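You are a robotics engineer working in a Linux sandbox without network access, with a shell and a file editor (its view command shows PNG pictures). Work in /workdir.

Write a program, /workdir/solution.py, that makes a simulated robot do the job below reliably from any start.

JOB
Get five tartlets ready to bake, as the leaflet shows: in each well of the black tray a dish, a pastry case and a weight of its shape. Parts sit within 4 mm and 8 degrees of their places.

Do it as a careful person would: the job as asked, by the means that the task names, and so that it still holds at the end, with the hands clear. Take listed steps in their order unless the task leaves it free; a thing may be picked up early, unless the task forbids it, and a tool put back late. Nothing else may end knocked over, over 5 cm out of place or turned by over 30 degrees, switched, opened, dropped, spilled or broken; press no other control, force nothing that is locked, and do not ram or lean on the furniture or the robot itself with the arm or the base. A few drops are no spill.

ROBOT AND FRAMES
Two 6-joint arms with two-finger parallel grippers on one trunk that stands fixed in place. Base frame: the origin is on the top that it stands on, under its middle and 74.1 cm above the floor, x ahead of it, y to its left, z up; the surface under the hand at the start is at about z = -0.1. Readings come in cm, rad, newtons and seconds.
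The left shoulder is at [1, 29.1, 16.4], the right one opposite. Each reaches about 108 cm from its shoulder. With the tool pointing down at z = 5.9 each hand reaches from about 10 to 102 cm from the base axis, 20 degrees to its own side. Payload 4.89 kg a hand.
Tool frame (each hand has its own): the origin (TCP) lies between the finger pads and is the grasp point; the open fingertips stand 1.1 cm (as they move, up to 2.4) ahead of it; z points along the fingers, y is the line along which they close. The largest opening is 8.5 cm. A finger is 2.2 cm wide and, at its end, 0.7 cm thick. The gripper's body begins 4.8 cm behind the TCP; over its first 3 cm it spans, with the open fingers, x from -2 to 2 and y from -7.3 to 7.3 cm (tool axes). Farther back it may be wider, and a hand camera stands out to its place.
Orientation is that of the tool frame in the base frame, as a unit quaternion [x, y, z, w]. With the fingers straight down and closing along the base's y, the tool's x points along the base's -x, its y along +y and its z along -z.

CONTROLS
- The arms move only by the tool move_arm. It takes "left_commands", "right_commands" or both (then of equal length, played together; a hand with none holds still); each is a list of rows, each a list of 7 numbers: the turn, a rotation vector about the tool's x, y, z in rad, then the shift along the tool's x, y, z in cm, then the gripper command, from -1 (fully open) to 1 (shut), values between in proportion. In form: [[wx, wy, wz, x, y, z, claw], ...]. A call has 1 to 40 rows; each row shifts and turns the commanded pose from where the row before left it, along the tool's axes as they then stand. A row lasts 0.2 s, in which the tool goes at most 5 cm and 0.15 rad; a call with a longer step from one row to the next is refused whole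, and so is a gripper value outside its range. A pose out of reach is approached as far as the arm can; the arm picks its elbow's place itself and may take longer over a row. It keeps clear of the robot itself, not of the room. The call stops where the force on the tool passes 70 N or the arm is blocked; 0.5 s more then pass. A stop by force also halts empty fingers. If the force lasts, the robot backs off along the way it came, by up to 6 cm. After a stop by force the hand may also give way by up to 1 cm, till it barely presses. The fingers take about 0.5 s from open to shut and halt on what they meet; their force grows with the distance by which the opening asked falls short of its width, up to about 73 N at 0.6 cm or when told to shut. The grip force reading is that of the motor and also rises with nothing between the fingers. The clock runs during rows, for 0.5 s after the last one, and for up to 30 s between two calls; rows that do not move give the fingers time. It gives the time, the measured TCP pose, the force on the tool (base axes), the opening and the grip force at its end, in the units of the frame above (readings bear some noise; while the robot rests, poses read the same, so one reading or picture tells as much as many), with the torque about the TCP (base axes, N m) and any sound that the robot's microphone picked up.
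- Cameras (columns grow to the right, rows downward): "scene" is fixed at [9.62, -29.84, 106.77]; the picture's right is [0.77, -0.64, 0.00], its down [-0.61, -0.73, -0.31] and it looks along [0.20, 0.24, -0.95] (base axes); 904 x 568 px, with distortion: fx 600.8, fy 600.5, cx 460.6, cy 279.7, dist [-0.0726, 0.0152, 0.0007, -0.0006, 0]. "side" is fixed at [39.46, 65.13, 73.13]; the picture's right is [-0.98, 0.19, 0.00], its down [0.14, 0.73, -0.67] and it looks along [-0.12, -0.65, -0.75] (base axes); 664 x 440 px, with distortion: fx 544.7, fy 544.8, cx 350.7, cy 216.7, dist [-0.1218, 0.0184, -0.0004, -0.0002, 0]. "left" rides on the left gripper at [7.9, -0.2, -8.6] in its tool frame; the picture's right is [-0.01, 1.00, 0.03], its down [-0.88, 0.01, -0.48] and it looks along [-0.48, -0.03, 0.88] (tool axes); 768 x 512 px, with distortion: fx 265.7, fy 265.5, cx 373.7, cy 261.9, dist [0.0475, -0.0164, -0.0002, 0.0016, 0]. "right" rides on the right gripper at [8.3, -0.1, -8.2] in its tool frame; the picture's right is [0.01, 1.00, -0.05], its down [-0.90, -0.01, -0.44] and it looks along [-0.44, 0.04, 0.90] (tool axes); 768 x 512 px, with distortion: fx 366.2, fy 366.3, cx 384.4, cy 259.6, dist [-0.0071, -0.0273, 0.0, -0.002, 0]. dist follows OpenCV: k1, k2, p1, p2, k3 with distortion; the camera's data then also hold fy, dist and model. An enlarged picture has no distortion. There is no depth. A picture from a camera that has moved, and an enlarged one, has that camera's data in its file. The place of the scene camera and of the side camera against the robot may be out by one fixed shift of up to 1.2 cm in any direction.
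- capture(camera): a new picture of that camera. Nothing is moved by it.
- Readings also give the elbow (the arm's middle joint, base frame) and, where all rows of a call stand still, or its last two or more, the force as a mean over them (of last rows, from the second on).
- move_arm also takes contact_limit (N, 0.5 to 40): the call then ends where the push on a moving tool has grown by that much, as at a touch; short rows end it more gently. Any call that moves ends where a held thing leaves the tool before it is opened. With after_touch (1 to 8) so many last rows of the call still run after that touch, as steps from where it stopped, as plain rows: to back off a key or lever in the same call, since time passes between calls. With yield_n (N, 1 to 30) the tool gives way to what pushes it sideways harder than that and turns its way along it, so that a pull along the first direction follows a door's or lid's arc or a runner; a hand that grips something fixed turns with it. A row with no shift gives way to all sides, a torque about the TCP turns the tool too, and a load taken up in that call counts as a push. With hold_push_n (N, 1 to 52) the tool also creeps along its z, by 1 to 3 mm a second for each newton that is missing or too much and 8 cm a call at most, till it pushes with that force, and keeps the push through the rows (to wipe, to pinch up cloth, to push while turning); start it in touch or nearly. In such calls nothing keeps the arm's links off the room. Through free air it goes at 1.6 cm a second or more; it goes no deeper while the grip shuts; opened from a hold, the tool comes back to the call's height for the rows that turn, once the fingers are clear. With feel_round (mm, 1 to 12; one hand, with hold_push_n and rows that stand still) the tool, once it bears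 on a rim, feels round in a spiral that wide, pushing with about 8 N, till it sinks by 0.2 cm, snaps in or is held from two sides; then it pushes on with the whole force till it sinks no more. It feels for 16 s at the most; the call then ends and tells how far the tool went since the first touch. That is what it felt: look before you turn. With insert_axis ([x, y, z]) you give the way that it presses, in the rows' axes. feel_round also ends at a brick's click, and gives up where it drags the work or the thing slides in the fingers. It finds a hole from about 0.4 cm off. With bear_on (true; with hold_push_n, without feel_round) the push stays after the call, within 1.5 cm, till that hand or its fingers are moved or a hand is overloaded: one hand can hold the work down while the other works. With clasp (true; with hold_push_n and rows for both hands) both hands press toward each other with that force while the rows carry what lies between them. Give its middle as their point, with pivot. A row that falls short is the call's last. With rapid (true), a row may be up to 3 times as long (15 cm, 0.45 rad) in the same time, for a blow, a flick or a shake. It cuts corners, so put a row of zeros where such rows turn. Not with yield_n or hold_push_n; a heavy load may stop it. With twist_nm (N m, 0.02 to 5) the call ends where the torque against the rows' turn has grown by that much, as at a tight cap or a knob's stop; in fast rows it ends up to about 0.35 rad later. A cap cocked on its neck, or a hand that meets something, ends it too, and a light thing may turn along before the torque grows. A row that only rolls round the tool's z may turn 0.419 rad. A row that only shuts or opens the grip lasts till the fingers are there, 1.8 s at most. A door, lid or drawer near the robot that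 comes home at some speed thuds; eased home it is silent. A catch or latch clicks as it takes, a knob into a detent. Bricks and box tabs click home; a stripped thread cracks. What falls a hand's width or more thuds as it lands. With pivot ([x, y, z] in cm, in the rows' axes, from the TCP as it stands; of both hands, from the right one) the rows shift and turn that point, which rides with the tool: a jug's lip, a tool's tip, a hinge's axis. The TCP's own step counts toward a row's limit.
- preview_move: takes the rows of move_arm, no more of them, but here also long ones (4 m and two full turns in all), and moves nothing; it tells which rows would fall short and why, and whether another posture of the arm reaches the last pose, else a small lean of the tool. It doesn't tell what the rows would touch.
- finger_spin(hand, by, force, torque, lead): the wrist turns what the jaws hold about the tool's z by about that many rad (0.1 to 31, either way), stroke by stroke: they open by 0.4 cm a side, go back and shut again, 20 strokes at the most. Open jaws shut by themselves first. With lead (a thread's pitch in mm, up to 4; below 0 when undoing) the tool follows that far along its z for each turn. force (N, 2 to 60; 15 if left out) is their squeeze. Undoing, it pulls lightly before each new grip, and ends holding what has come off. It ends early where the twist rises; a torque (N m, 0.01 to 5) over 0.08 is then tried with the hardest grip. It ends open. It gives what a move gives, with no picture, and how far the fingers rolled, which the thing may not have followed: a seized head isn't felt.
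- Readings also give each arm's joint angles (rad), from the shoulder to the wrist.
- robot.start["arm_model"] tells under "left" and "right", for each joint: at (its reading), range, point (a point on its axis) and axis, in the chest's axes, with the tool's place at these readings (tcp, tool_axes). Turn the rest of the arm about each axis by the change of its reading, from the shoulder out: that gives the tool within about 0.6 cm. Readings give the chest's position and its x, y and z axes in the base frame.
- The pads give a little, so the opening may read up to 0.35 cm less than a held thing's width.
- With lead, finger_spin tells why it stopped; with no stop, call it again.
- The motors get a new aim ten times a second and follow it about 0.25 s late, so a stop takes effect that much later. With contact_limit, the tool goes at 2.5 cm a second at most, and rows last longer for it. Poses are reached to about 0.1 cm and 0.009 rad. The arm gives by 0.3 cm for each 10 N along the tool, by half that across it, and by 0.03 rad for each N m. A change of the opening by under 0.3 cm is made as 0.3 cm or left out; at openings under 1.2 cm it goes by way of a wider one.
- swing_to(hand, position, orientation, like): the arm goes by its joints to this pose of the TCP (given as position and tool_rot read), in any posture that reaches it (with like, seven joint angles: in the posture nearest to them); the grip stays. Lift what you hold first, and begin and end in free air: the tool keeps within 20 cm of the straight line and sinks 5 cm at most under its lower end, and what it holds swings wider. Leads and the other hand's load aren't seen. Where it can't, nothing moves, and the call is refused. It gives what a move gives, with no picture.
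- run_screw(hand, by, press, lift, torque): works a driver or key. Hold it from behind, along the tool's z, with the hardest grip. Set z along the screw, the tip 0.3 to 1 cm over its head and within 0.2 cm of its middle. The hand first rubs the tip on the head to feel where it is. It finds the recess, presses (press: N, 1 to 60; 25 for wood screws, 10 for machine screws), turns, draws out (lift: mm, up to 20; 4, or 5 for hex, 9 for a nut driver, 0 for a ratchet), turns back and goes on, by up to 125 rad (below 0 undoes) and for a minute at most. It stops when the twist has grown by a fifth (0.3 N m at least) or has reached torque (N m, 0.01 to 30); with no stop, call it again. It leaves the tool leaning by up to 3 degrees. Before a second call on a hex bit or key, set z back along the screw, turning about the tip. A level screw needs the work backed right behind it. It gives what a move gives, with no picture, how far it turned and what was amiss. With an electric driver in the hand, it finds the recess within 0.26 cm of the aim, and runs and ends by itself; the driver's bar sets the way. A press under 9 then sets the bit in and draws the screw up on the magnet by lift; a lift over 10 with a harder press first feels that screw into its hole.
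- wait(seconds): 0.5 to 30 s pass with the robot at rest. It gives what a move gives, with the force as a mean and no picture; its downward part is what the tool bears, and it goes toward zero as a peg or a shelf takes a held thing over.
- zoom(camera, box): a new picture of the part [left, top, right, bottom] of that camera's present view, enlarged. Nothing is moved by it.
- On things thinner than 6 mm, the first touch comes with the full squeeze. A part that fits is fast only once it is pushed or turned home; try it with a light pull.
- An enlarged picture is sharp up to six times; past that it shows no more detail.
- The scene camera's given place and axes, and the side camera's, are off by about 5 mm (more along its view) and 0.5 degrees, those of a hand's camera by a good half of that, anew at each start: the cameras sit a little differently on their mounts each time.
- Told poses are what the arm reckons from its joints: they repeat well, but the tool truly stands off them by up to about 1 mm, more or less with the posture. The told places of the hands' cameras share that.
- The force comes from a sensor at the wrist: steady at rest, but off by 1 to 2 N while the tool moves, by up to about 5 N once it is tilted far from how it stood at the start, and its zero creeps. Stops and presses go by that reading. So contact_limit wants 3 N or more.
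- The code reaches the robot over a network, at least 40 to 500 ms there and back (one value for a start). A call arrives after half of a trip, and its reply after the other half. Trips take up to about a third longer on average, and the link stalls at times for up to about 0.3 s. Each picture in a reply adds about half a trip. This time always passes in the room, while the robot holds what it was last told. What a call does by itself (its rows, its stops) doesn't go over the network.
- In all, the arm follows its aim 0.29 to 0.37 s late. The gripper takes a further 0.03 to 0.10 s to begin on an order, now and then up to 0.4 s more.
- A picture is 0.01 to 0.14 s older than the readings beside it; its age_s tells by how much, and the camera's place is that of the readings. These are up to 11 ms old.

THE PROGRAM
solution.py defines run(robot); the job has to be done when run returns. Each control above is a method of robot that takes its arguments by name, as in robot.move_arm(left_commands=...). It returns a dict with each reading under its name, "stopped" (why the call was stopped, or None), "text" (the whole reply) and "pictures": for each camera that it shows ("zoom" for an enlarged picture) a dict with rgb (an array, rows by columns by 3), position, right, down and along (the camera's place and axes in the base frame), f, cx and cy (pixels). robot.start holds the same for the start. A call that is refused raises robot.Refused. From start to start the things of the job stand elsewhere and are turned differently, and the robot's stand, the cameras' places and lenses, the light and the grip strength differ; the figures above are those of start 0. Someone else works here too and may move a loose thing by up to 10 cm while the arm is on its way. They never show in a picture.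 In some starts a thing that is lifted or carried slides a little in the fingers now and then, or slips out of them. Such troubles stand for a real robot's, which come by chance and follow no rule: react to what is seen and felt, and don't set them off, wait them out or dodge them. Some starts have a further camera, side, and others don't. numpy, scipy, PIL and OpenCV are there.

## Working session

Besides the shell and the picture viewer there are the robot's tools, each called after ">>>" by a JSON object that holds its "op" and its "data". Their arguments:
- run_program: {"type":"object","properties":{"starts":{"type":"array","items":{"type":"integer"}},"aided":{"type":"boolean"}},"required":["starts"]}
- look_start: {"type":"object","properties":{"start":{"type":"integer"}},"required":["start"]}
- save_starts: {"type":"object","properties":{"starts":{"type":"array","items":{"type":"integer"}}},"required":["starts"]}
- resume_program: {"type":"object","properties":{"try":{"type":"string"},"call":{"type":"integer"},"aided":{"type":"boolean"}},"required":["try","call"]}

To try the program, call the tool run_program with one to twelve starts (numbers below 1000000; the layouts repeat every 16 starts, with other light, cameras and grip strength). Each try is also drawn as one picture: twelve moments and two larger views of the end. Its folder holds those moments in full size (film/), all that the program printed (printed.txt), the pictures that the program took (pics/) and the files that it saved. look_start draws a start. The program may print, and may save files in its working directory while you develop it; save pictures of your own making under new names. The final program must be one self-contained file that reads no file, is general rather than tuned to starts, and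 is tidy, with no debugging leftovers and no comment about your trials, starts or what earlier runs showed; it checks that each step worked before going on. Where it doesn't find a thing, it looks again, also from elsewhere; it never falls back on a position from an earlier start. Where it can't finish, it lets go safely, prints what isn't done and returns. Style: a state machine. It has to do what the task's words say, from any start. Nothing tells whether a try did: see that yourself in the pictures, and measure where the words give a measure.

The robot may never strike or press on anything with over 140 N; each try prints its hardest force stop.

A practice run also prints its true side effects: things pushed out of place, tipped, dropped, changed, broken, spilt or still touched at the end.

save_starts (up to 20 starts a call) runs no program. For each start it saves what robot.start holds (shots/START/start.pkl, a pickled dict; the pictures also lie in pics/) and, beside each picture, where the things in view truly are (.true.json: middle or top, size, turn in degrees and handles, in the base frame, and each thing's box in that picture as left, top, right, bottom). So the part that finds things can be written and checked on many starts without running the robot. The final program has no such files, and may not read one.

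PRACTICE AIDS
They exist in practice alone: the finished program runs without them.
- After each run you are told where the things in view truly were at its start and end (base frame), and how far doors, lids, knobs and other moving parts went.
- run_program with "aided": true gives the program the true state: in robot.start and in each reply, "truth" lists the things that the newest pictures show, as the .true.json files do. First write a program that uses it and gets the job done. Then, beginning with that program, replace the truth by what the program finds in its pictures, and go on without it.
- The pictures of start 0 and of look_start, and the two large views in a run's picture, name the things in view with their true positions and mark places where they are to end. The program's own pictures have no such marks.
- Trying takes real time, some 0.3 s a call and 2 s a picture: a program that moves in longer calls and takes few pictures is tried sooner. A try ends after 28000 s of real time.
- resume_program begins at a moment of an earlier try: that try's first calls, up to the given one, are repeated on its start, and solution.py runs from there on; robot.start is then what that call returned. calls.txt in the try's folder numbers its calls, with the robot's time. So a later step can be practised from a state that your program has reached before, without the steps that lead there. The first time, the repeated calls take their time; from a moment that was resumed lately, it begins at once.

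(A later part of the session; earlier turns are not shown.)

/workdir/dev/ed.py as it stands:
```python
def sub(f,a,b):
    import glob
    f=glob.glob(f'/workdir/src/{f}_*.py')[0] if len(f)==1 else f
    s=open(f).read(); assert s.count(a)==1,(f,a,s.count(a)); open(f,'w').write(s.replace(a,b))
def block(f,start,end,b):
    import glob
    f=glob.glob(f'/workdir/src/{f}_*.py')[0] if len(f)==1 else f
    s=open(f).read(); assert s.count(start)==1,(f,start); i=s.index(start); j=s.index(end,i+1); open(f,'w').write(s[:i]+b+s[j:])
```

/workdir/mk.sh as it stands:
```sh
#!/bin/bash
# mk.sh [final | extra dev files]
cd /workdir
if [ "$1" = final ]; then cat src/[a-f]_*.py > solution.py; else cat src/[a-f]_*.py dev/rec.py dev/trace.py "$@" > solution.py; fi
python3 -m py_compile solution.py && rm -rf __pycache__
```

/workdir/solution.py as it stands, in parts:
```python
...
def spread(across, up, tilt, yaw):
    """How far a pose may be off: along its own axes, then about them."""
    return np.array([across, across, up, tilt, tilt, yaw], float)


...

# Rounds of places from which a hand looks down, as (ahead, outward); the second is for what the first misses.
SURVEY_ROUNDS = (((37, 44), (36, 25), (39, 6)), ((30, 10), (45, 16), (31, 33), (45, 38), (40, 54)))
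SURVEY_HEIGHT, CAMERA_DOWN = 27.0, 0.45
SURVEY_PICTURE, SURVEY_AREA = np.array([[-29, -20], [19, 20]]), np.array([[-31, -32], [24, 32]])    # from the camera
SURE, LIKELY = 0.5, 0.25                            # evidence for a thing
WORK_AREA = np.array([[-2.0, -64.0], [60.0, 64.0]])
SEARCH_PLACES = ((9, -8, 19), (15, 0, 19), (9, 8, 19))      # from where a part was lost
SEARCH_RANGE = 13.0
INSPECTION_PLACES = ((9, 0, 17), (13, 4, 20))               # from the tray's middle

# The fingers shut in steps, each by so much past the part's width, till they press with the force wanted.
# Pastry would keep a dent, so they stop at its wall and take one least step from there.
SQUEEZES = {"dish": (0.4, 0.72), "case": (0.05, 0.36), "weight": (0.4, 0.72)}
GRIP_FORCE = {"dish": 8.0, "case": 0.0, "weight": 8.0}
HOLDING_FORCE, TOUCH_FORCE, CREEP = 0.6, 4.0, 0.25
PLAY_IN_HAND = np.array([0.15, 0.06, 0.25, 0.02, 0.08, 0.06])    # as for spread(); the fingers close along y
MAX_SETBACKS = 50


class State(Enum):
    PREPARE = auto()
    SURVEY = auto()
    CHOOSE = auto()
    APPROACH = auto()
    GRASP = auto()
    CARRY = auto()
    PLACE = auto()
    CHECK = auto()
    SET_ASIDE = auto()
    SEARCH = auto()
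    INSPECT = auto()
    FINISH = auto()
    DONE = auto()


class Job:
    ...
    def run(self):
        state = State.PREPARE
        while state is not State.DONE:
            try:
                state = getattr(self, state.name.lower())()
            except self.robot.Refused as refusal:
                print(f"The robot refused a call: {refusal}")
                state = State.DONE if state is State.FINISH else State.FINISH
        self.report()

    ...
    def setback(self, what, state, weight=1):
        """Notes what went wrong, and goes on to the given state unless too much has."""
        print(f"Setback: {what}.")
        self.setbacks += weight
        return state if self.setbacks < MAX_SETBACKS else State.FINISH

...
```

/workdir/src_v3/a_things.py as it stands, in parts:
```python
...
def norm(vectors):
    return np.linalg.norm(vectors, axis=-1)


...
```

```bash
cd /workdir/dev && cat > e2.py <<'E'
from ed import *
sub('f','''                print(f"The robot refused a call: {refusal}")
                state = State.DONE if state is State.FINISH else State.FINISH
''','''                if state is State.FINISH:
                    break
                state = self.setback(f"the robot refused a call ({refusal})", State.CHOOSE, weight=10)
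''')
block('f','# Rounds of places','class State','''# Rounds of places from which a hand looks down, as (ahead, outward); the second is for what the first misses.
SURVEY_ROUNDS = (((37, 44), (36, 25), (39, 6)), ((30, 10), (45, 16), (31, 33), (45, 38), (40, 54)))
SURVEY_HEIGHT = 27.0
CAMERA_DOWN = 0.45                                              # the tool's lean at which its camera looks down
SURVEY_PICTURE = np.array([[-29, -20], [19, 20]])               # what is enlarged, from under the camera
SURVEY_AREA = np.array([[-31, -32], [24, 32]])                  # what is searched, from under the camera
WORK_AREA = np.array([[-2.0, -64.0], [60.0, 64.0]])
SEARCH_PLACES = ((9, -8, 19), (15, 0, 19), (9, 8, 19))          # from where a part was lost
SEARCH_RANGE = 13.0
INSPECTION_PLACES = ((9, 0, 17), (13, 4, 20))                   # from the tray's middle
SURE, LIKELY = 0.5, 0.25                                        # evidence for a thing

# The fingers shut in steps, each by so much past the part's width, till they press with the force wanted.
# Pastry would keep a dent, so they stop at its wall and take one least step from there.
SQUEEZES = {"dish": (0.4, 0.72), "case": (0.05, 0.36), "weight": (0.4, 0.72)}
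GRIP_FORCE = {"dish": 8.0, "case": 0.0, "weight": 8.0}
HOLDING_FORCE = 0.6                                             # N of grip that tell of a part in the hand
TOUCH_FORCE = 4.0                                               # N at which a creeping hand stops
CREEP = 0.25                                                    # cm a row
PLAY_IN_HAND = np.array([0.15, 0.06, 0.25, 0.02, 0.08, 0.06])   # as for spread(); the fingers close along y
MAX_SETBACKS = 50


''')
E
python3 e2.py && cd .. && ./mk.sh final && awk 'length>120{print FILENAME":"FNR": "length}' solution.py; python3 - <<'E'
import ast,re,collections
s=open('/workdir/solution.py').read(); t=ast.parse(s)
words=collections.Counter(re.findall(r'[A-Za-z_][A-Za-z_0-9]*',re.sub(r'""".*?"""|#[^\n]*','',s,flags=re.S)))
names=set()
for n in ast.walk(t):
    if isinstance(n,(ast.FunctionDef,ast.ClassDef)): names.add(n.name)
    if isinstance(n,ast.Name) and isinstance(n.ctx,ast.Store): names.add(n.id)
    if isinstance(n,ast.Attribute) and isinstance(n.ctx,ast.Store): names.add(n.attr)
    if isinstance(n,ast.alias): names.add(n.asname or n.name)
    if isinstance(n,ast.arg): names.add(n.arg)
print([n for n in names if words[n]<2])
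for f in ast.walk(t):
    if isinstance(f,ast.FunctionDef):
        st={n.id for n in ast.walk(f) if isinstance(n,ast.Name) and isinstance(n.ctx,ast.Store)}|{a.arg for a in f.args.args}
        ld={n.id for n in ast.walk(f) if isinstance(n,ast.Name) and isinstance(n.ctx,ast.Load)}
        if st-ld-{'_','self'}: print(f.name,st-ld)
E
grep -n -i -E "trial|run[s]? show|start [0-9]|debug|truth|todo|open\(" solution.py; wc solution.py
```

```text
['approach', 'survey', 'choose', 'set_aside', 'inspect', 'finish', 'check', 'prepare', 'carry', 'search']
 1544  9230 78121 solution.py
```

>>> {"op": "run_program", "data": {"starts": [102,103,104,105,106,107,108,109,110,111,112,113]}}

```text
start 102: the program ran to its end; ended at 646 s after 317 calls; force stops 0; side effects: none; picture: runs/026_start102/film.png
truly, at the start (base frame, cm): tartlet tray middle [26.2, -9.7, 0.0], turned -89.0 degrees; round tartlet dish middle [20.0, -52.4, 1.5], turned 49.0 degrees; round pastry case middle [27.2, -33.6, 1.7], turned -13.0 degrees; round pastry weight middle [40.4, 5.5, 1.4], turned 53.0 degrees; round tartlet dish middle [28.0, 33.2, 1.5], turned 36.0 degrees; round pastry case middle [18.6, -39.4, 1.7], turned -104.0 degrees; round pastry weight middle [40.4, -17.1, 2.4], turned 89.0 degrees; round tartlet dish middle [14.5, 4.7, 0.5], turned 151.0 degrees; round pastry case middle [26.7, -47.1, 1.7], turned -65.0 degrees; round pastry weight middle [38.0, -21.6, 2.4], turned 154.0 degrees; square tartlet dish middle [31.1, 16.8, 1.5], turned 89.0 degrees; square pastry case middle [18.2, 33.4, 1.7], turned -65.0 degrees; square pastry weight middle [40.3, -11.1, 2.4], turned -125.0 degrees; square tartlet dish middle [31.6, 25.5, 1.5], turned -107.0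 degrees; square pastry case middle [15.8, -25.7, 0.7], turned -6.0 degrees; square pastry weight middle [39.3, -3.9, 2.4], turned 93.0 degrees
truly, at the end (base frame, cm): tartlet tray middle [26.2, -9.7, 0.0], turned -89.0 degrees; round tartlet dish middle [30.5, -18.4, 0.9], turned 49.0 degrees; round pastry case middle [30.2, -0.8, 1.5], turned -12.0 degrees; round pastry weight middle [30.1, -0.8, 2.5], turned 53.0 degrees; round tartlet dish middle [30.3, -9.5, 0.9], turned 36.0 degrees; round pastry case middle [30.4, -9.6, 1.5], turned -29.0 degrees; round pastry weight middle [30.3, -9.6, 2.5], turned 90.0 degrees; round tartlet dish middle [30.2, -0.9, 0.9], turned 153.0 degrees; round pastry case middle [30.5, -18.4, 1.5], turned -65.0 degrees; round pastry weight middle [30.5, -18.4, 2.5], turned 153.0 degrees; square tartlet dish middle [21.8, -5.4, 0.9], turned 91.0 degrees; square pastry case middle [21.8, -5.4, 1.5], turned -89.0 degrees; square pastry weight middle [21.9, -14.2, 2.5], turned -178.0 degrees; square tartlet dish middle [21.9, -14.2, 0.9], turned -89.0 degrees; square pastry case middle [22.0, -14.1, 1.5], turned 1.0 degrees; square pastry weight middle [21.9, -5.4, 2.5], turned 91.0 degrees
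All five tartlets are ready to bake.

start 103: the program ran to its end; ended at 600 s after 317 calls; force stops 0; side effects: none; picture: runs/026_start103/film.png
truly, at the start (base frame, cm): tartlet tray middle [27.4, 1.1, -0.4], turned -90.0 degrees; round tartlet dish middle [37.5, 28.9, 1.0], turned 105.0 degrees; round pastry case middle [19.3, 43.1, 1.2], turned -69.0 degrees; round pastry weight middle [41.2, 11.3, 1.9], turned -56.0 degrees; round tartlet dish middle [21.8, -38.9, 1.0], turned -179.0 degrees; round pastry case middle [32.4, -26.7, 1.2], turned 92.0 degrees; round pastry weight middle [43.8, -1.0, 1.9], turned 117.0 degrees; round tartlet dish middle [20.1, 22.6, 0.6], turned -22.0 degrees; round pastry case middle [14.2, -22.3, 0.2], turned -91.0 degrees; round pastry weight middle [44.2, -14.2, 1.9], turned 123.0 degrees; square tartlet dish middle [31.6, 41.4, 1.0], turned -100.0 degrees; square pastry case middle [34.3, -38.7, 1.2], turned -129.0 degrees; square pastry weight middle [39.7, 4.7, 1.9], turned -98.0 degrees; square tartlet dish middle [26.0, 31.6, 1.0], turned 4.0 degrees; square pastry case middle [21.7, -13.8, 0.8], turned 125.0 degrees; square pastry weight middle [41.3, -9.7, 1.9], turned -95.0 degrees
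truly, at the end (base frame, cm): tartlet tray middle [27.4, 1.1, -0.4], turned -90.0 degrees; round tartlet dish middle [31.6, 9.8, 0.4], turned 105.0 degrees; round pastry case middle [31.6, 9.9, 1.0], turned -68.0 degrees; round pastry weight middle [31.6, 9.9, 2.1], turned -55.0 degrees; round tartlet dish middle [31.6, -7.6, 0.4], turned -134.0 degrees; round pastry case middle [31.7, -7.6, 1.0], turned 93.0 degrees; round pastry weight middle [31.5, 1.2, 2.1], turned 117.0 degrees; round tartlet dish middle [31.5, 1.0, 0.4], turned -22.0 degrees; round pastry case middle [31.6, 1.2, 1.0], turned -89.0 degrees; round pastry weight middle [31.5, -7.6, 2.1], turned 122.0 degrees; square tartlet dish middle [23.1, 5.4, 0.4], turned -90.0 degrees; square pastry case middle [23.1, -3.3, 1.0], turned -90.0 degrees; square pastry weight middle [23.1, 5.5, 2.1], turned -90.0 degrees; square tartlet dish middle [23.1, -3.3, 0.4], turned 0.0 degrees; square pastry case middle [23.0, 5.5, 1.0], turned 91.0 degrees; square pastry weight middle [23.1, -3.4, 2.1], turned -90.0 degrees
All five tartlets are ready to bake.

start 104: the program ran to its end; ended at 460 s after 310 calls; force stops 0; side effects: none; picture: runs/026_start104/film.png
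truly, at the start (base frame, cm): tartlet tray middle [27.8, 8.0, 0.4], turned -96.0 degrees; round tartlet dish middle [20.9, -15.9, 1.8], turned 45.0 degrees; round pastry case middle [29.4, -37.7, 2.0], turned 61.0 degrees; round pastry weight middle [42.6, 21.6, 2.7], turned -59.0 degrees; round tartlet dish middle [22.2, 38.8, 1.8], turned -157.0 degrees; round pastry case middle [10.7, -20.3, 1.0], turned -62.0 degrees; round pastry weight middle [42.7, 7.9, 2.7], turned 15.0 degrees; round tartlet dish middle [17.5, 25.0, 0.8], turned -53.0 degrees; round pastry case middle [30.4, 27.1, 2.0], turned 135.0 degrees; round pastry weight middle [40.6, 2.7, 2.7], turned 163.0 degrees; square tartlet dish middle [30.3, -22.6, 1.8], turned 70.0 degrees; square pastry case middle [36.8, 43.4, 2.0], turned -45.0 degrees; square pastry weight middle [41.8, 14.9, 2.7], turned 127.0 degrees; square tartlet dish middle [17.2, 49.0, 0.8], turned -139.0 degrees; square pastry case middle [19.0, -28.5, 2.0], turned -117.0 degrees; square pastry weight middle [42.0, -6.3, 2.7], turned 137.0 degrees
truly, at the end (base frame, cm): tartlet tray middle [27.8, 8.0, 0.4], turned -96.0 degrees; round tartlet dish middle [31.0, -1.3, 1.2], turned 53.0 degrees; round pastry case middle [32.0, 7.5, 1.8], turned 70.0 degrees; round pastry weight middle [33.1, 16.3, 2.9], turned -66.0 degrees; round tartlet dish middle [31.9, 7.6, 1.2], turned 166.0 degrees; round pastry case middle [31.0, -1.3, 1.8], turned -53.0 degrees; round pastry weight middle [32.1, 7.5, 2.9], turned 8.0 degrees; round tartlet dish middle [33.0, 16.3, 1.2], turned -60.0 degrees; round pastry case middle [32.9, 16.3, 1.8], turned 129.0 degrees; round pastry weight middle [30.9, -1.3, 2.9], turned 157.0 degrees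; square tartlet dish middle [23.1, 4.1, 1.2], turned 84.0 degrees; square pastry case middle [24.1, 12.8, 1.8], turned -96.0 degrees; square pastry weight middle [24.3, 12.8, 2.9], turned 174.0 degrees; square tartlet dish middle [24.2, 12.9, 1.2], turned 173.0 degrees; square pastry case middle [23.1, 4.1, 1.8], turned -96.0 degrees; square pastry weight middle [23.2, 4.1, 2.9], turned 175.0 degrees
All five tartlets are ready to bake.

start 105: the program ran to its end; ended at 587 s after 318 calls; force stops 0; side effects: none; picture: runs/026_start105/film.png
truly, at the start (base frame, cm): tartlet tray middle [26.4, 1.6, 0.3], turned -103.0 degrees; round tartlet dish middle [40.5, 26.7, 1.8], turned 114.0 degrees; round pastry case middle [24.8, -20.1, 2.0], turned -157.0 degrees; round pastry weight middle [41.2, 13.0, 2.7], turned -62.0 degrees; round tartlet dish middle [22.1, -35.3, 1.8], turned -12.0 degrees; round pastry case middle [30.6, -35.5, 2.0], turned -2.0 degrees; round pastry weight middle [40.1, -6.8, 2.7], turned -171.0 degrees; round tartlet dish middle [19.1, 18.4, 0.8], turned -125.0 degrees; round pastry case middle [10.9, -16.2, 1.0], turned -163.0 degrees; round pastry weight middle [37.4, -13.1, 2.7], turned -78.0 degrees; square tartlet dish middle [37.5, 36.6, 1.8], turned -34.0 degrees; square pastry case middle [27.7, 42.2, 2.0], turned 119.0 degrees; square pastry weight middle [40.7, 7.2, 2.7], turned 117.0 degrees; square tartlet dish middle [17.1, 29.3, 0.8], turned 113.0 degrees; square pastry case middle [11.0, -25.2, 1.0], turned 155.0 degrees; square pastry weight middle [41.6, 1.1, 2.7], turned -40.0 degrees
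truly, at the end (base frame, cm): tartlet tray middle [26.4, 1.6, 0.3], turned -103.0 degrees; round tartlet dish middle [30.5, 0.8, 1.2], turned 117.0 degrees; round pastry case middle [30.4, 0.7, 1.7], turned -154.0 degrees; round pastry weight middle [32.3, 9.4, 2.8], turned -59.0 degrees; round tartlet dish middle [28.6, -7.8, 1.2], turned 4.0 degrees; round pastry case middle [28.6, -7.8, 1.7], turned 0.0 degrees; round pastry weight middle [30.4, 0.7, 2.8], turned -168.0 degrees; round tartlet dish middle [32.3, 9.4, 1.2], turned -123.0 degrees; round pastry case middle [32.3, 9.3, 1.7], turned -163.0 degrees; round pastry weight middle [28.5, -7.9, 2.8], turned -74.0 degrees; square tartlet dish middle [23.3, 6.9, 1.2], turned -103.0 degrees; square pastry case middle [23.3, 7.0, 1.7], turned 167.0 degrees; square pastry weight middle [21.2, -1.7, 2.8], turned 168.0 degrees; square tartlet dish middle [21.4, -1.7, 1.2], turned 78.0 degrees; square pastry case middle [21.3, -1.8, 1.7], turned 168.0 degrees; square pastry weight middle [23.3, 7.1, 2.8], turned -13.0 degrees
All five tartlets are ready to bake.

start 106: the program ran to its end; ended at 587 s after 332 calls; force stops 0; side effects: none; picture: runs/026_start106/film.png
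truly, at the start (base frame, cm): tartlet tray middle [22.0, 0.4, 0.5], turned -92.0 degrees; round tartlet dish middle [30.3, 28.1, 2.0], turned 43.0 degrees; round pastry case middle [31.2, -20.6, 2.2], turned 106.0 degrees; round pastry weight middle [39.8, 15.1, 1.9], turned 22.0 degrees; round tartlet dish middle [25.7, 41.6, 2.0], turned -113.0 degrees; round pastry case middle [10.7, -19.6, 1.2], turned 57.0 degrees; round pastry weight middle [39.7, -6.9, 2.9], turned -8.0 degrees; round tartlet dish middle [15.6, 19.9, 1.0], turned 61.0 degrees; round pastry case middle [19.1, -17.5, 2.2], turned -156.0 degrees; round pastry weight middle [37.9, -12.1, 2.9], turned -154.0 degrees; square tartlet dish middle [34.3, 41.7, 2.0], turned 0.0 degrees; square pastry case middle [33.8, -29.6, 2.2], turned -47.0 degrees; square pastry weight middle [35.1, 6.6, 2.9], turned -47.0 degrees; square tartlet dish middle [15.7, 29.8, 1.6], turned -21.0 degrees; square pastry case middle [18.1, -38.0, 2.2], turned 103.0 degrees; square pastry weight middle [38.2, -1.5, 2.9], turned 143.0 degrees
truly, at the end (base frame, cm): tartlet tray middle [22.0, 0.4, 0.5], turned -92.0 degrees; round tartlet dish middle [26.3, 0.3, 1.4], turned 41.0 degrees; round pastry case middle [26.5, 9.1, 2.0], turned 104.0 degrees; round pastry weight middle [26.4, 9.2, 3.0], turned 20.0 degrees; round tartlet dish middle [26.0, -8.5, 1.4], turned -114.0 degrees; round pastry case middle [26.3, 0.3, 2.0], turned 56.0 degrees; round pastry weight middle [26.2, 0.4, 3.0], turned -10.0 degrees; round tartlet dish middle [26.5, 9.1, 1.4], turned 59.0 degrees; round pastry case middle [25.9, -8.4, 2.0], turned -157.0 degrees; round pastry weight middle [25.9, -8.3, 3.0], turned -154.0 degrees;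 square tartlet dish middle [17.9, 5.0, 1.4], turned -2.0 degrees; square pastry case middle [17.9, 5.1, 2.0], turned -92.0 degrees; square pastry weight middle [17.7, -3.9, 3.0], turned -92.0 degrees; square tartlet dish middle [17.7, -3.8, 1.4], turned -1.0 degrees; square pastry case middle [17.6, -3.8, 2.0], turned 178.0 degrees; square pastry weight middle [17.7, 5.0, 3.0], turned 179.0 degrees
Setback: the round dish has to be found again: it isn't where it was.
All five tartlets are ready to bake.

start 107: the program ran to its end; ended at 650 s after 370 calls; force stops 0; side effects: none; picture: runs/026_start107/film.png
truly, at the start (base frame, cm): tartlet tray middle [25.1, 5.8, -0.1], turned -104.0 degrees; round tartlet dish middle [31.4, 42.1, 1.4], turned 96.0 degrees; round pastry case middle [37.0, 27.1, 1.6], turned -24.0 degrees; round pastry weight middle [39.3, 16.2, 1.7], turned -127.0 degrees; round tartlet dish middle [28.6, 47.2, 1.4], turned 110.0 degrees; round pastry case middle [32.6, -32.4, 1.6], turned 31.0 degrees; round pastry weight middle [43.7, 12.3, 2.3], turned 84.0 degrees; round tartlet dish middle [33.2, -14.4, 1.4], turned -3.0 degrees; round pastry case middle [13.3, -25.8, 0.6], turned -85.0 degrees; round pastry weight middle [41.0, -7.9, 2.3], turned -125.0 degrees; square tartlet dish middle [25.2, -35.6, 1.4], turned -43.0 degrees; square pastry case middle [39.8, 41.3, 1.6], turned 168.0 degrees; square pastry weight middle [41.7, 5.3, 2.3], turned -53.0 degrees; square tartlet dish middle [19.4, 37.0, 0.4], turned 44.0 degrees; square pastry case middle [13.8, -14.6, 0.6], turned -67.0 degrees; square pastry weight middle [41.3, -0.8, 2.3], turned -145.0 degrees
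truly, at the end (base frame, cm): tartlet tray middle [25.1, 5.8, -0.1], turned -104.0 degrees; round tartlet dish middle [27.0, -3.7, 0.8], turned 97.0 degrees; round pastry case middle [31.2, 13.5, 1.4], turned -23.0 degrees; round pastry weight middle [31.2, 13.4, 2.4], turned -132.0 degrees; round tartlet dish middle [31.2, 13.4, 0.8], turned 112.0 degrees; round pastry case middle [27.1, -3.7, 1.4], turned 47.0 degrees; round pastry weight middle [29.3, 4.7, 2.4], turned 88.0 degrees; round tartlet dish middle [29.1, 4.7, 0.8], turned -2.0 degrees; round pastry case middle [29.1, 4.7, 1.4], turned -84.0 degrees; round pastry weight middle [27.0, -3.8, 2.4], turned -122.0 degrees; square tartlet dish middle [22.0, 11.1, 0.8], turned -14.0 degrees; square pastry case middle [22.0, 11.2, 1.4], turned 166.0 degrees; square pastry weight middle [22.1, 11.2, 2.4], turned -14.0 degrees; square tartlet dish middle [19.9, 2.6, 0.8], turned -14.0 degrees; square pastry case middle [19.8, 2.6, 1.4], turned -104.0 degrees; square pastry weight middle [19.8, 2.5, 2.4], turned -104.0 degrees
Setback: the square dish has to be found again: it isn't where it was.
All five tartlets are ready to bake.

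start 108: the program ran to its end; ended at 622 s after 336 calls; force stops 0; side effects: none; picture: runs/026_start108/film.png
truly, at the start (base frame, cm): tartlet tray middle [27.5, 8.1, -0.1], turned -96.0 degrees; round tartlet dish middle [40.7, 31.0, 1.0], turned 20.0 degrees; round pastry case middle [37.2, -13.8, 1.2], turned 170.0 degrees; round pastry weight middle [45.8, 20.2, 2.2], turned 79.0 degrees; round tartlet dish middle [26.1, 52.2, 0.8], turned 164.0 degrees; round pastry case middle [13.0, -29.7, 0.5], turned -1.0 degrees; round pastry weight middle [41.2, 5.1, 2.2], turned -165.0 degrees; round tartlet dish middle [27.9, 23.3, 1.4], turned -46.0 degrees; round pastry case middle [25.8, -10.5, 1.5], turned -32.0 degrees; round pastry weight middle [45.0, -5.9, 1.7], turned 83.0 degrees; square tartlet dish middle [31.4, -33.0, 1.3], turned 128.0 degrees; square pastry case middle [38.0, 47.8, 1.5], turned 108.0 degrees; square pastry weight middle [38.5, 20.0, 1.7], turned -110.0 degrees; square tartlet dish middle [21.0, 37.2, 1.0], turned -176.0 degrees; square pastry case middle [15.4, -8.7, 0.5], turned 67.0 degrees; square pastry weight middle [38.4, -2.0, 2.2], turned 149.0 degrees
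truly, at the end (base frame, cm): tartlet tray middle [27.5, 8.1, -0.1], turned -96.0 degrees; round tartlet dish middle [30.7, -1.1, 0.7], turned 27.0 degrees; round pastry case middle [32.7, 16.5, 1.3], turned -165.0 degrees; round pastry weight middle [32.8, 16.5, 2.3], turned 73.0 degrees; round tartlet dish middle [32.6, 16.5, 0.7], turned 81.0 degrees; round pastry case middle [30.7, -1.0, 1.3], turned 38.0 degrees; round pastry weight middle [31.7, 7.7, 2.3], turned -171.0 degrees; round tartlet dish middle [31.7, 7.7, 0.7], turned -51.0 degrees; round pastry case middle [31.6, 7.7, 1.3], turned -22.0 degrees; round pastry weight middle [30.6, -0.9, 2.3], turned 78.0 degrees; square tartlet dish middle [23.7, 13.0, 0.7], turned 173.0 degrees; square pastry case middle [23.7, 13.0, 1.3], turned 84.0 degrees; square pastry weight middle [23.7, 13.1, 2.3], turned 173.0 degrees; square tartlet dish middle [22.9, 4.3, 0.7], turned 174.0 degrees; square pastry case middle [22.9, 4.2, 1.3], turned 83.0 degrees; square pastry weight middle [22.9, 4.2, 2.3], turned 174.0 degrees
All five tartlets are ready to bake.

start 109: the program ran to its end; ended at 542 s after 326 calls; force stops 0; side effects: none; picture: runs/026_start109/film.png
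truly, at the start (base frame, cm): tartlet tray middle [24.5, 6.3, 0.1], turned -91.0 degrees; round tartlet dish middle [32.3, -33.0, 1.6], turned 114.0 degrees; round pastry case middle [23.0, 23.9, 1.8], turned -136.0 degrees; round pastry weight middle [42.9, -4.6, 2.5], turned -71.0 degrees; round tartlet dish middle [21.8, 51.0, 0.6], turned -47.0 degrees; round pastry case middle [22.0, -24.5, 1.8], turned 31.0 degrees; round pastry weight middle [42.1, 3.1, 2.5], turned 147.0 degrees; round tartlet dish middle [31.8, -12.8, 1.6], turned 10.0 degrees; round pastry case middle [14.4, -11.9, 0.8], turned -88.0 degrees; round pastry weight middle [44.9, -9.8, 2.5], turned 168.0 degrees; square tartlet dish middle [38.7, 46.7, 1.2], turned 37.0 degrees; square pastry case middle [20.2, 35.4, 1.8], turned 32.0 degrees; square pastry weight middle [37.8, 12.9, 2.5], turned -155.0 degrees; square tartlet dish middle [37.2, 36.0, 1.6], turned 38.0 degrees; square pastry case middle [13.6, -25.7, 0.8], turned 178.0 degrees; square pastry weight middle [39.7, 17.2, 2.5], turned -167.0 degrees
truly, at the end (base frame, cm): tartlet tray middle [24.5, 6.3, 0.1], turned -91.0 degrees; round tartlet dish middle [28.4, -2.6, 1.0], turned 126.0 degrees; round pastry case middle [28.9, 15.0, 1.6], turned -136.0 degrees; round pastry weight middle [28.4, -2.5, 2.6], turned -72.0 degrees; round tartlet dish middle [29.0, 15.0, 1.0], turned -49.0 degrees; round pastry case middle [28.4, -2.5, 1.6], turned 30.0 degrees; round pastry weight middle [29.0, 15.0, 2.6], turned 145.0 degrees; round tartlet dish middle [28.7, 6.1, 1.0], turned 9.0 degrees; round pastry case middle [28.7, 6.2, 1.6], turned -90.0 degrees; round pastry weight middle [28.8, 6.2, 2.6], turned 166.0 degrees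; square tartlet dish middle [20.1, 2.1, 1.0], turned -91.0 degrees; square pastry case middle [20.5, 10.8, 1.6], turned -2.0 degrees; square pastry weight middle [20.2, 2.0, 2.6], turned 179.0 degrees; square tartlet dish middle [20.4, 10.7, 1.0], turned 88.0 degrees; square pastry case middle [20.1, 2.1, 1.6], turned 179.0 degrees; square pastry weight middle [20.5, 10.9, 2.6], turned 179.0 degrees
All five tartlets are ready to bake.

start 110: the program ran to its end; ended at 542 s after 334 calls; force stops 0; side effects: none; picture: runs/026_start110/film.png
truly, at the start (base frame, cm): tartlet tray middle [29.3, 4.7, 0.4], turned -84.0 degrees; round tartlet dish middle [34.2, 40.5, 1.8], turned 101.0 degrees; round pastry case middle [39.0, -19.0, 2.0], turned 159.0 degrees; round pastry weight middle [41.0, 18.6, 2.7], turned -146.0 degrees; round tartlet dish middle [20.0, 40.3, 1.8], turned 113.0 degrees; round pastry case middle [27.1, -25.9, 2.0], turned -30.0 degrees; round pastry weight middle [41.1, 13.8, 2.7], turned -114.0 degrees; round tartlet dish middle [25.4, 16.9, 1.9], turned -113.0 degrees; round pastry case middle [24.9, -13.6, 2.0], turned 160.0 degrees; round pastry weight middle [44.2, -2.3, 2.7], turned -30.0 degrees; square tartlet dish middle [25.8, 44.3, 1.8], turned -89.0 degrees; square pastry case middle [34.7, -30.0, 2.0], turned -5.0 degrees; square pastry weight middle [42.5, 3.6, 2.7], turned -37.0 degrees; square tartlet dish middle [33.1, 28.1, 1.8], turned -74.0 degrees; square pastry case middle [15.8, -25.0, 1.0], turned 176.0 degrees; square pastry weight middle [47.6, -6.6, 2.7], turned 81.0 degrees
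truly, at the end (base frame, cm): tartlet tray middle [29.3, 4.7, 0.4], turned -84.0 degrees; round tartlet dish middle [34.3, -3.7, 1.2], turned 91.0 degrees; round pastry case middle [32.5, 13.9, 1.8], turned 165.0 degrees; round pastry weight middle [32.5, 13.9, 2.8], turned -142.0 degrees; round tartlet dish middle [33.5, 5.3, 1.2], turned 14.0 degrees; round pastry case middle [34.3, -3.6, 1.8], turned -25.0 degrees; round pastry weight middle [33.4, 5.1, 2.8], turned -124.0 degrees; round tartlet dish middle [32.5, 13.9, 1.2], turned -107.0 degrees; round pastry case middle [33.4, 5.2, 1.8], turned 166.0 degrees; round pastry weight middle [34.2, -3.6, 2.8], turned -39.0 degrees; square tartlet dish middle [24.6, 8.7, 1.2], turned -84.0 degrees; square pastry case middle [25.6, -0.1, 1.8], turned 6.0 degrees; square pastry weight middle [25.5, -0.2, 2.8], turned -84.0 degrees; square tartlet dish middle [25.5, -0.1, 1.2], turned -84.0 degrees; square pastry case middle [24.6, 8.8, 1.8], turned -174.0 degrees; square pastry weight middle [24.5, 8.7, 2.8], turned 96.0 degrees
Setback: the round dish has to be found again: it isn't where it was.
All five tartlets are ready to bake.

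start 111: the program ran to its end; ended at 452 s after 309 calls; force stops 0; side effects: none; picture: runs/026_start111/film.png
truly, at the start (base frame, cm): tartlet tray middle [26.6, -7.5, 0.0], turned -82.0 degrees; round tartlet dish middle [30.3, 25.1, 1.4], turned -47.0 degrees; round pastry case middle [37.3, -51.1, 1.6], turned -39.0 degrees; round pastry weight middle [39.3, -2.3, 2.3], turned 151.0 degrees; round tartlet dish middle [24.7, 33.4, 1.4], turned 1.0 degrees; round pastry case middle [32.9, -44.5, 1.6], turned -132.0 degrees; round pastry weight middle [42.1, -8.5, 2.3], turned -159.0 degrees; round tartlet dish middle [26.5, 8.0, 1.5], turned 23.0 degrees; round pastry case middle [19.8, -30.1, 0.6], turned 54.0 degrees; round pastry weight middle [43.1, -18.8, 2.3], turned -102.0 degrees; square tartlet dish middle [32.3, 17.8, 1.4], turned 20.0 degrees; square pastry case middle [36.9, -26.1, 1.6], turned 47.0 degrees; square pastry weight middle [38.3, -7.4, 2.3], turned -84.0 degrees; square tartlet dish middle [12.7, 26.2, 0.4], turned -6.0 degrees; square pastry case middle [19.4, -41.2, 0.6], turned -171.0 degrees; square pastry weight middle [39.8, -14.1, 2.3], turned -116.0 degrees
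truly, at the end (base frame, cm): tartlet tray middle [26.6, -7.5, 0.0], turned -82.0 degrees; round tartlet dish middle [30.8, -7.0, 0.8], turned -53.0 degrees; round pastry case middle [32.0, -15.7, 1.4], turned -16.0 degrees; round pastry weight middle [31.9, -15.8, 2.5], turned 143.0 degrees; round tartlet dish middle [32.0, -15.7, 0.8], turned -5.0 degrees; round pastry case middle [30.8, -6.9, 1.4], turned -109.0 degrees; round pastry weight middle [30.7, -6.9, 2.5], turned -165.0 degrees; round tartlet dish middle [29.7, 1.7, 0.8], turned 16.0 degrees; round pastry case middle [29.6, 1.8, 1.4], turned 62.0 degrees; round pastry weight middle [29.7, 1.8, 2.5], turned -95.0 degrees; square tartlet dish middle [21.9, -3.7, 0.8], turned 7.0 degrees; square pastry case middle [21.9, -3.6, 1.4], turned 7.0 degrees; square pastry weight middle [21.8, -3.7, 2.5], turned -83.0 degrees; square tartlet dish middle [23.1, -12.5, 0.8], turned 7.0 degrees; square pastry case middle [23.0, -12.4, 1.4], turned -172.0 degrees; square pastry weight middle [23.0, -12.2, 2.5], turned -173.0 degrees
All five tartlets are ready to bake.

start 112: the program ran to its end; ended at 620 s after 344 calls; force stops 0; side effects: none; picture: runs/026_start112/film.png
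truly, at the start (base frame, cm): tartlet tray middle [26.7, -12.9, 0.5], turned -86.0 degrees; round tartlet dish middle [37.0, 16.3, 1.9], turned 141.0 degrees; round pastry case middle [38.0, -42.7, 2.1], turned -34.0 degrees; round pastry weight middle [43.1, 2.1, 2.8], turned -159.0 degrees; round tartlet dish middle [23.2, 32.1, 1.9], turned 16.0 degrees; round pastry case middle [34.0, -51.2, 2.1], turned -79.0 degrees; round pastry weight middle [42.3, -8.7, 2.8], turned 99.0 degrees; round tartlet dish middle [28.2, 7.4, 1.9], turned -28.0 degrees; round pastry case middle [19.7, -35.9, 1.1], turned -172.0 degrees; round pastry weight middle [42.3, -3.2, 2.8], turned 69.0 degrees; square tartlet dish middle [31.5, 32.1, 1.9], turned 64.0 degrees; square pastry case middle [27.7, -44.6, 2.1], turned 30.0 degrees; square pastry weight middle [44.3, -23.1, 2.8], turned 172.0 degrees; square tartlet dish middle [13.3, 29.9, 0.9], turned -142.0 degrees; square pastry case middle [19.0, -44.6, 1.1], turned 97.0 degrees; square pastry weight middle [43.3, -17.5, 2.8], turned 154.0 degrees
truly, at the end (base frame, cm): tartlet tray middle [26.7, -12.9, 0.5], turned -86.0 degrees; round tartlet dish middle [30.9, -12.7, 1.3], turned 146.0 degrees; round pastry case middle [30.9, -12.6, 1.9], turned -16.0 degrees; round pastry weight middle [30.1, -3.8, 3.0], turned -156.0 degrees; round tartlet dish middle [31.5, -21.5, 1.3], turned 5.0 degrees; round pastry case middle [31.5, -21.5, 1.9], turned -60.0 degrees; round pastry weight middle [31.3, -21.5, 3.0], turned 103.0 degrees; round tartlet dish middle [30.3, -3.9, 1.3], turned -25.0 degrees; round pastry case middle [30.2, -3.9, 1.9], turned -136.0 degrees; round pastry weight middle [30.8, -12.6, 3.0], turned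 72.0 degrees; square tartlet dish middle [22.7, -17.7, 1.3], turned 94.0 degrees; square pastry case middle [22.2, -8.7, 1.9], turned 4.0 degrees; square pastry weight middle [22.2, -8.9, 3.0], turned -176.0 degrees; square tartlet dish middle [22.2, -8.8, 1.3], turned -176.0 degrees; square pastry case middle [22.7, -17.6, 1.9], turned 94.0 degrees; square pastry weight middle [22.8, -17.7, 3.0], turned 93.0 degrees
Setback: the round case has to be found again: it slipped out of the fingers.
All five tartlets are ready to bake.

start 113: the program ran to its end; ended at 509 s after 346 calls; force stops 0; side effects: none; picture: runs/026_start113/film.png
truly, at the start (base frame, cm): tartlet tray middle [19.0, -10.2, 0.1], turned 111.0 degrees; round tartlet dish middle [32.5, 15.4, 1.6], turned 180.0 degrees; round pastry case middle [39.6, -39.8, 1.8], turned 83.0 degrees; round pastry weight middle [38.9, 5.4, 2.5], turned -62.0 degrees; round tartlet dish middle [22.1, 36.3, 0.6], turned -78.0 degrees; round pastry case middle [22.5, -46.9, 0.8], turned 55.0 degrees; round pastry weight middle [42.5, -6.3, 2.5], turned -19.0 degrees; round tartlet dish middle [19.5, 6.6, 1.6], turned 16.0 degrees; round pastry case middle [17.6, -31.4, 0.8], turned -145.0 degrees; round pastry weight middle [38.9, -19.2, 2.0], turned -87.0 degrees; square tartlet dish middle [32.6, 25.3, 1.6], turned -19.0 degrees; square pastry case middle [43.7, -47.9, 1.8], turned -61.0 degrees; square pastry weight middle [40.1, -1.2, 2.5], turned -76.0 degrees; square tartlet dish middle [11.8, 19.6, 0.6], turned 131.0 degrees; square pastry case middle [27.9, -40.5, 1.8], turned 107.0 degrees; square pastry weight middle [41.9, -14.4, 2.5], turned 153.0 degrees
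truly, at the end (base frame, cm): tartlet tray middle [19.0, -10.2, 0.1], turned 111.0 degrees; round tartlet dish middle [18.3, -19.9, 1.0], turned 171.0 degrees; round pastry case middle [15.1, -11.7, 1.6], turned 105.0 degrees; round pastry weight middle [15.0, -11.6, 2.6], turned -71.0 degrees; round tartlet dish middle [12.0, -3.5, 1.0], turned -177.0 degrees; round pastry case middle [12.0, -3.5, 1.6], turned 61.0 degrees; round pastry weight middle [18.3, -19.8, 2.6], turned -28.0 degrees; round tartlet dish middle [15.1, -11.8, 1.0], turned 8.0 degrees; round pastry case middle [18.3, -19.9, 1.6], turned -138.0 degrees; round pastry weight middle [11.9, -3.4, 2.6], turned -127.0 degrees; square tartlet dish middle [24.5, -12.7, 1.0], turned -69.0 degrees; square pastry case middle [24.5, -12.7, 1.6], turned 21.0 degrees; square pastry weight middle [24.5, -12.9, 2.6], turned -69.0 degrees; square tartlet dish middle [21.3, -4.6, 1.0], turned 111.0 degrees; square pastry case middle [21.3, -4.6, 1.6], turned 112.0 degrees; square pastry weight middle [21.4, -4.6, 2.6], turned 111.0 degrees
Setback: the round dish has to be found again: it isn't where it was.
Setback: a part seems to have left its place.
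All five tartlets are ready to bake.
```

```bash
cd /workdir && cp -r src src_v4 && ls runs/026_start113 && grep -l "truly" -r runs/026_start113 --include=*.txt; cat > dev/m2.py <<'E'
import numpy as np
# tray x y z yaw ; then 15 parts in the reported order (3 x round dish/case/weight, 2 x square dish/case/weight with yaw)
D={
102:"26.2 -9.7 0.0 -89|30.5 -18.4 .9;30.2 -.8 1.5;30.1 -.8 2.5;30.3 -9.5 .9;30.4 -9.6 1.5;30.3 -9.6 2.5;30.2 -.9 .9;30.5 -18.4 1.5;30.5 -18.4 2.5;21.8 -5.4 .9 91;21.8 -5.4 1.5 -89;21.9 -14.2 2.5 -178;21.9 -14.2 .9 -89;22.0 -14.1 1.5 1;21.9 -5.4 2.5 91",
103:"27.4 1.1 -.4 -90|31.6 9.8 .4;31.6 9.9 1;31.6 9.9 2.1;31.6 -7.6 .4;31.7 -7.6 1;31.5 1.2 2.1;31.5 1 .4;31.6 1.2 1;31.5 -7.6 2.1;23.1 5.4 .4 -90;23.1 -3.3 1 -90;23.1 5.5 2.1 -90;23.1 -3.3 .4 0;23 5.5 1 91;23.1 -3.4 2.1 -90",
104:"27.8 8 .4 -96|31 -1.3 1.2;32 7.5 1.8;33.1 16.3 2.9;31.9 7.6 1.2;31 -1.3 1.8;32.1 7.5 2.9;33 16.3 1.2;32.9 16.3 1.8;30.9 -1.3 2.9;23.1 4.1 1.2 84;24.1 12.8 1.8 -96;24.3 12.8 2.9 174;24.2 12.9 1.2 173;23.1 4.1 1.8 -96;23.2 4.1 2.9 175",
105:"26.4 1.6 .3 -103|30.5 .8 1.2;30.4 .7 1.7;32.3 9.4 2.8;28.6 -7.8 1.2;28.6 -7.8 1.7;30.4 .7 2.8;32.3 9.4 1.2;32.3 9.3 1.7;28.5 -7.9 2.8;23.3 6.9 1.2 -103;23.3 7 1.7 167;21.2 -1.7 2.8 168;21.4 -1.7 1.2 78;21.3 -1.8 1.7 168;23.3 7.1 2.8 -13",
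106:"22 .4 .5 -92|26.3 .3 1.4;26.5 9.1 2;26.4 9.2 3;26 -8.5 1.4;26.3 .3 2;26.2 .4 3;26.5 9.1 1.4;25.9 -8.4 2;25.9 -8.3 3;17.9 5 1.4 -2;17.9 5.1 2 -92;17.7 -3.9 3 -92;17.7 -3.8 1.4 -1;17.6 -3.8 2 178;17.7 5 3 179",
107:"25.1 5.8 -.1 -104|27 -3.7 .8;31.2 13.5 1.4;31.2 13.4 2.4;31.2 13.4 .8;27.1 -3.7 1.4;29.3 4.7 2.4;29.1 4.7 .8;29.1 4.7 1.4;27 -3.8 2.4;22 11.1 .8 -14;22 11.2 1.4 166;22.1 11.2 2.4 -14;19.9 2.6 .8 -14;19.8 2.6 1.4 -104;19.8 2.5 2.4 -104",
108:"27.5 8.1 -.1 -96|30.7 -1.1 .7;32.7 16.5 1.3;32.8 16.5 2.3;32.6 16.5 .7;30.7 -1 1.3;31.7 7.7 2.3;31.7 7.7 .7;31.6 7.7 1.3;30.6 -.9 2.3;23.7 13 .7 173;23.7 13 1.3 84;23.7 13.1 2.3 173;22.9 4.3 .7 174;22.9 4.2 1.3 83;22.9 4.2 2.3 174",
109:"24.5 6.3 .1 -91|28.4 -2.6 1;28.9 15 1.6;28.4 -2.5 2.6;29 15 1;28.4 -2.5 1.6;29 15 2.6;28.7 6.1 1;28.7 6.2 1.6;28.8 6.2 2.6;20.1 2.1 1 -91;20.5 10.8 1.6 -2;20.2 2 2.6 179;20.4 10.7 1 88;20.1 2.1 1.6 179;20.5 10.9 2.6 179",
110:"29.3 4.7 .4 -84|34.3 -3.7 1.2;32.5 13.9 1.8;32.5 13.9 2.8;33.5 5.3 1.2;34.3 -3.6 1.8;33.4 5.1 2.8;32.5 13.9 1.2;33.4 5.2 1.8;34.2 -3.6 2.8;24.6 8.7 1.2 -84;25.6 -.1 1.8 6;25.5 -.2 2.8 -84;25.5 -.1 1.2 -84;24.6 8.8 1.8 -174;24.5 8.7 2.8 96",
111:"26.6 -7.5 0 -82|30.8 -7 .8;32 -15.7 1.4;31.9 -15.8 2.5;32 -15.7 .8;30.8 -6.9 1.4;30.7 -6.9 2.5;29.7 1.7 .8;29.6 1.8 1.4;29.7 1.8 2.5;21.9 -3.7 .8 7;21.9 -3.6 1.4 7;21.8 -3.7 2.5 -83;23.1 -12.5 .8 7;23 -12.4 1.4 -172;23 -12.2 2.5 -173",
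112:"26.7 -12.9 .5 -86|30.9 -12.7 1.3;30.9 -12.6 1.9;30.1 -3.8 3;31.5 -21.5 1.3;31.5 -21.5 1.9;31.3 -21.5 3;30.3 -3.9 1.3;30.2 -3.9 1.9;30.8 -12.6 3;22.7 -17.7 1.3 94;22.2 -8.7 1.9 4;22.2 -8.9 3 -176;22.2 -8.8 1.3 -176;22.7 -17.6 1.9 94;22.8 -17.7 3 93",
113:"19 -10.2 .1 111|18.3 -19.9 1;15.1 -11.7 1.6;15 -11.6 2.6;12 -3.5 1;12 -3.5 1.6;18.3 -19.8 2.6;15.1 -11.8 1;18.3 -19.9 1.6;11.9 -3.4 2.6;24.5 -12.7 1 -69;24.5 -12.7 1.6 21;24.5 -12.9 2.6 -69;21.3 -4.6 1 111;21.3 -4.6 1.6 112;21.4 -4.6 2.6 111"}
def judge(D):
  for k,s in D.items():
    t,p=s.split('|'); x,y,z,a=map(float,t.split()); c,n=np.cos(np.radians(a)),np.sin(np.radians(a))
    W=np.array([(-8.8,4.2),(0,4.2),(8.8,4.2),(-4.4,-4.2),(4.4,-4.2)])@[[c,n],[-n,c]]+[x,y]
    used=set(); E=[];A=[]
    for i,q in enumerate(p.split(';')):
        q=list(map(float,q.split())); ws=range(3) if i<9 else (3,4); w=min(ws,key=lambda w:np.hypot(*(W[w]-q[:2])))
        used.add((w,i%3)); E.append(np.linalg.norm([*(W[w]-q[:2]),q[2]-z-(.83,1.43,2.47)[i%3]]))
        if i>=9: A.append(abs((q[3]-a+45)%90-45))
    print(k,len(used),f'max {10*max(E):.1f} mm {max(A):.0f} deg')
if __name__=='__main__': judge(D)
E
python3 dev/m2.py
```

```text
calls.txt
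film
film.png
pics
printed.txt
solution.py
102 15 max 1.9 mm 1 deg
103 15 max 2.0 mm 1 deg
104 15 max 2.2 mm 1 deg
105 15 max 2.7 mm 1 deg
106 15 max 2.6 mm 1 deg
107 15 max 2.2 mm 0 deg
108 15 max 2.6 mm 1 deg
109 15 max 1.9 mm 1 deg
110 15 max 2.1 mm 0 deg
111 15 max 2.5 mm 1 deg
112 15 max 2.4 mm 1 deg
113 15 max 1.4 mm 1 deg
```

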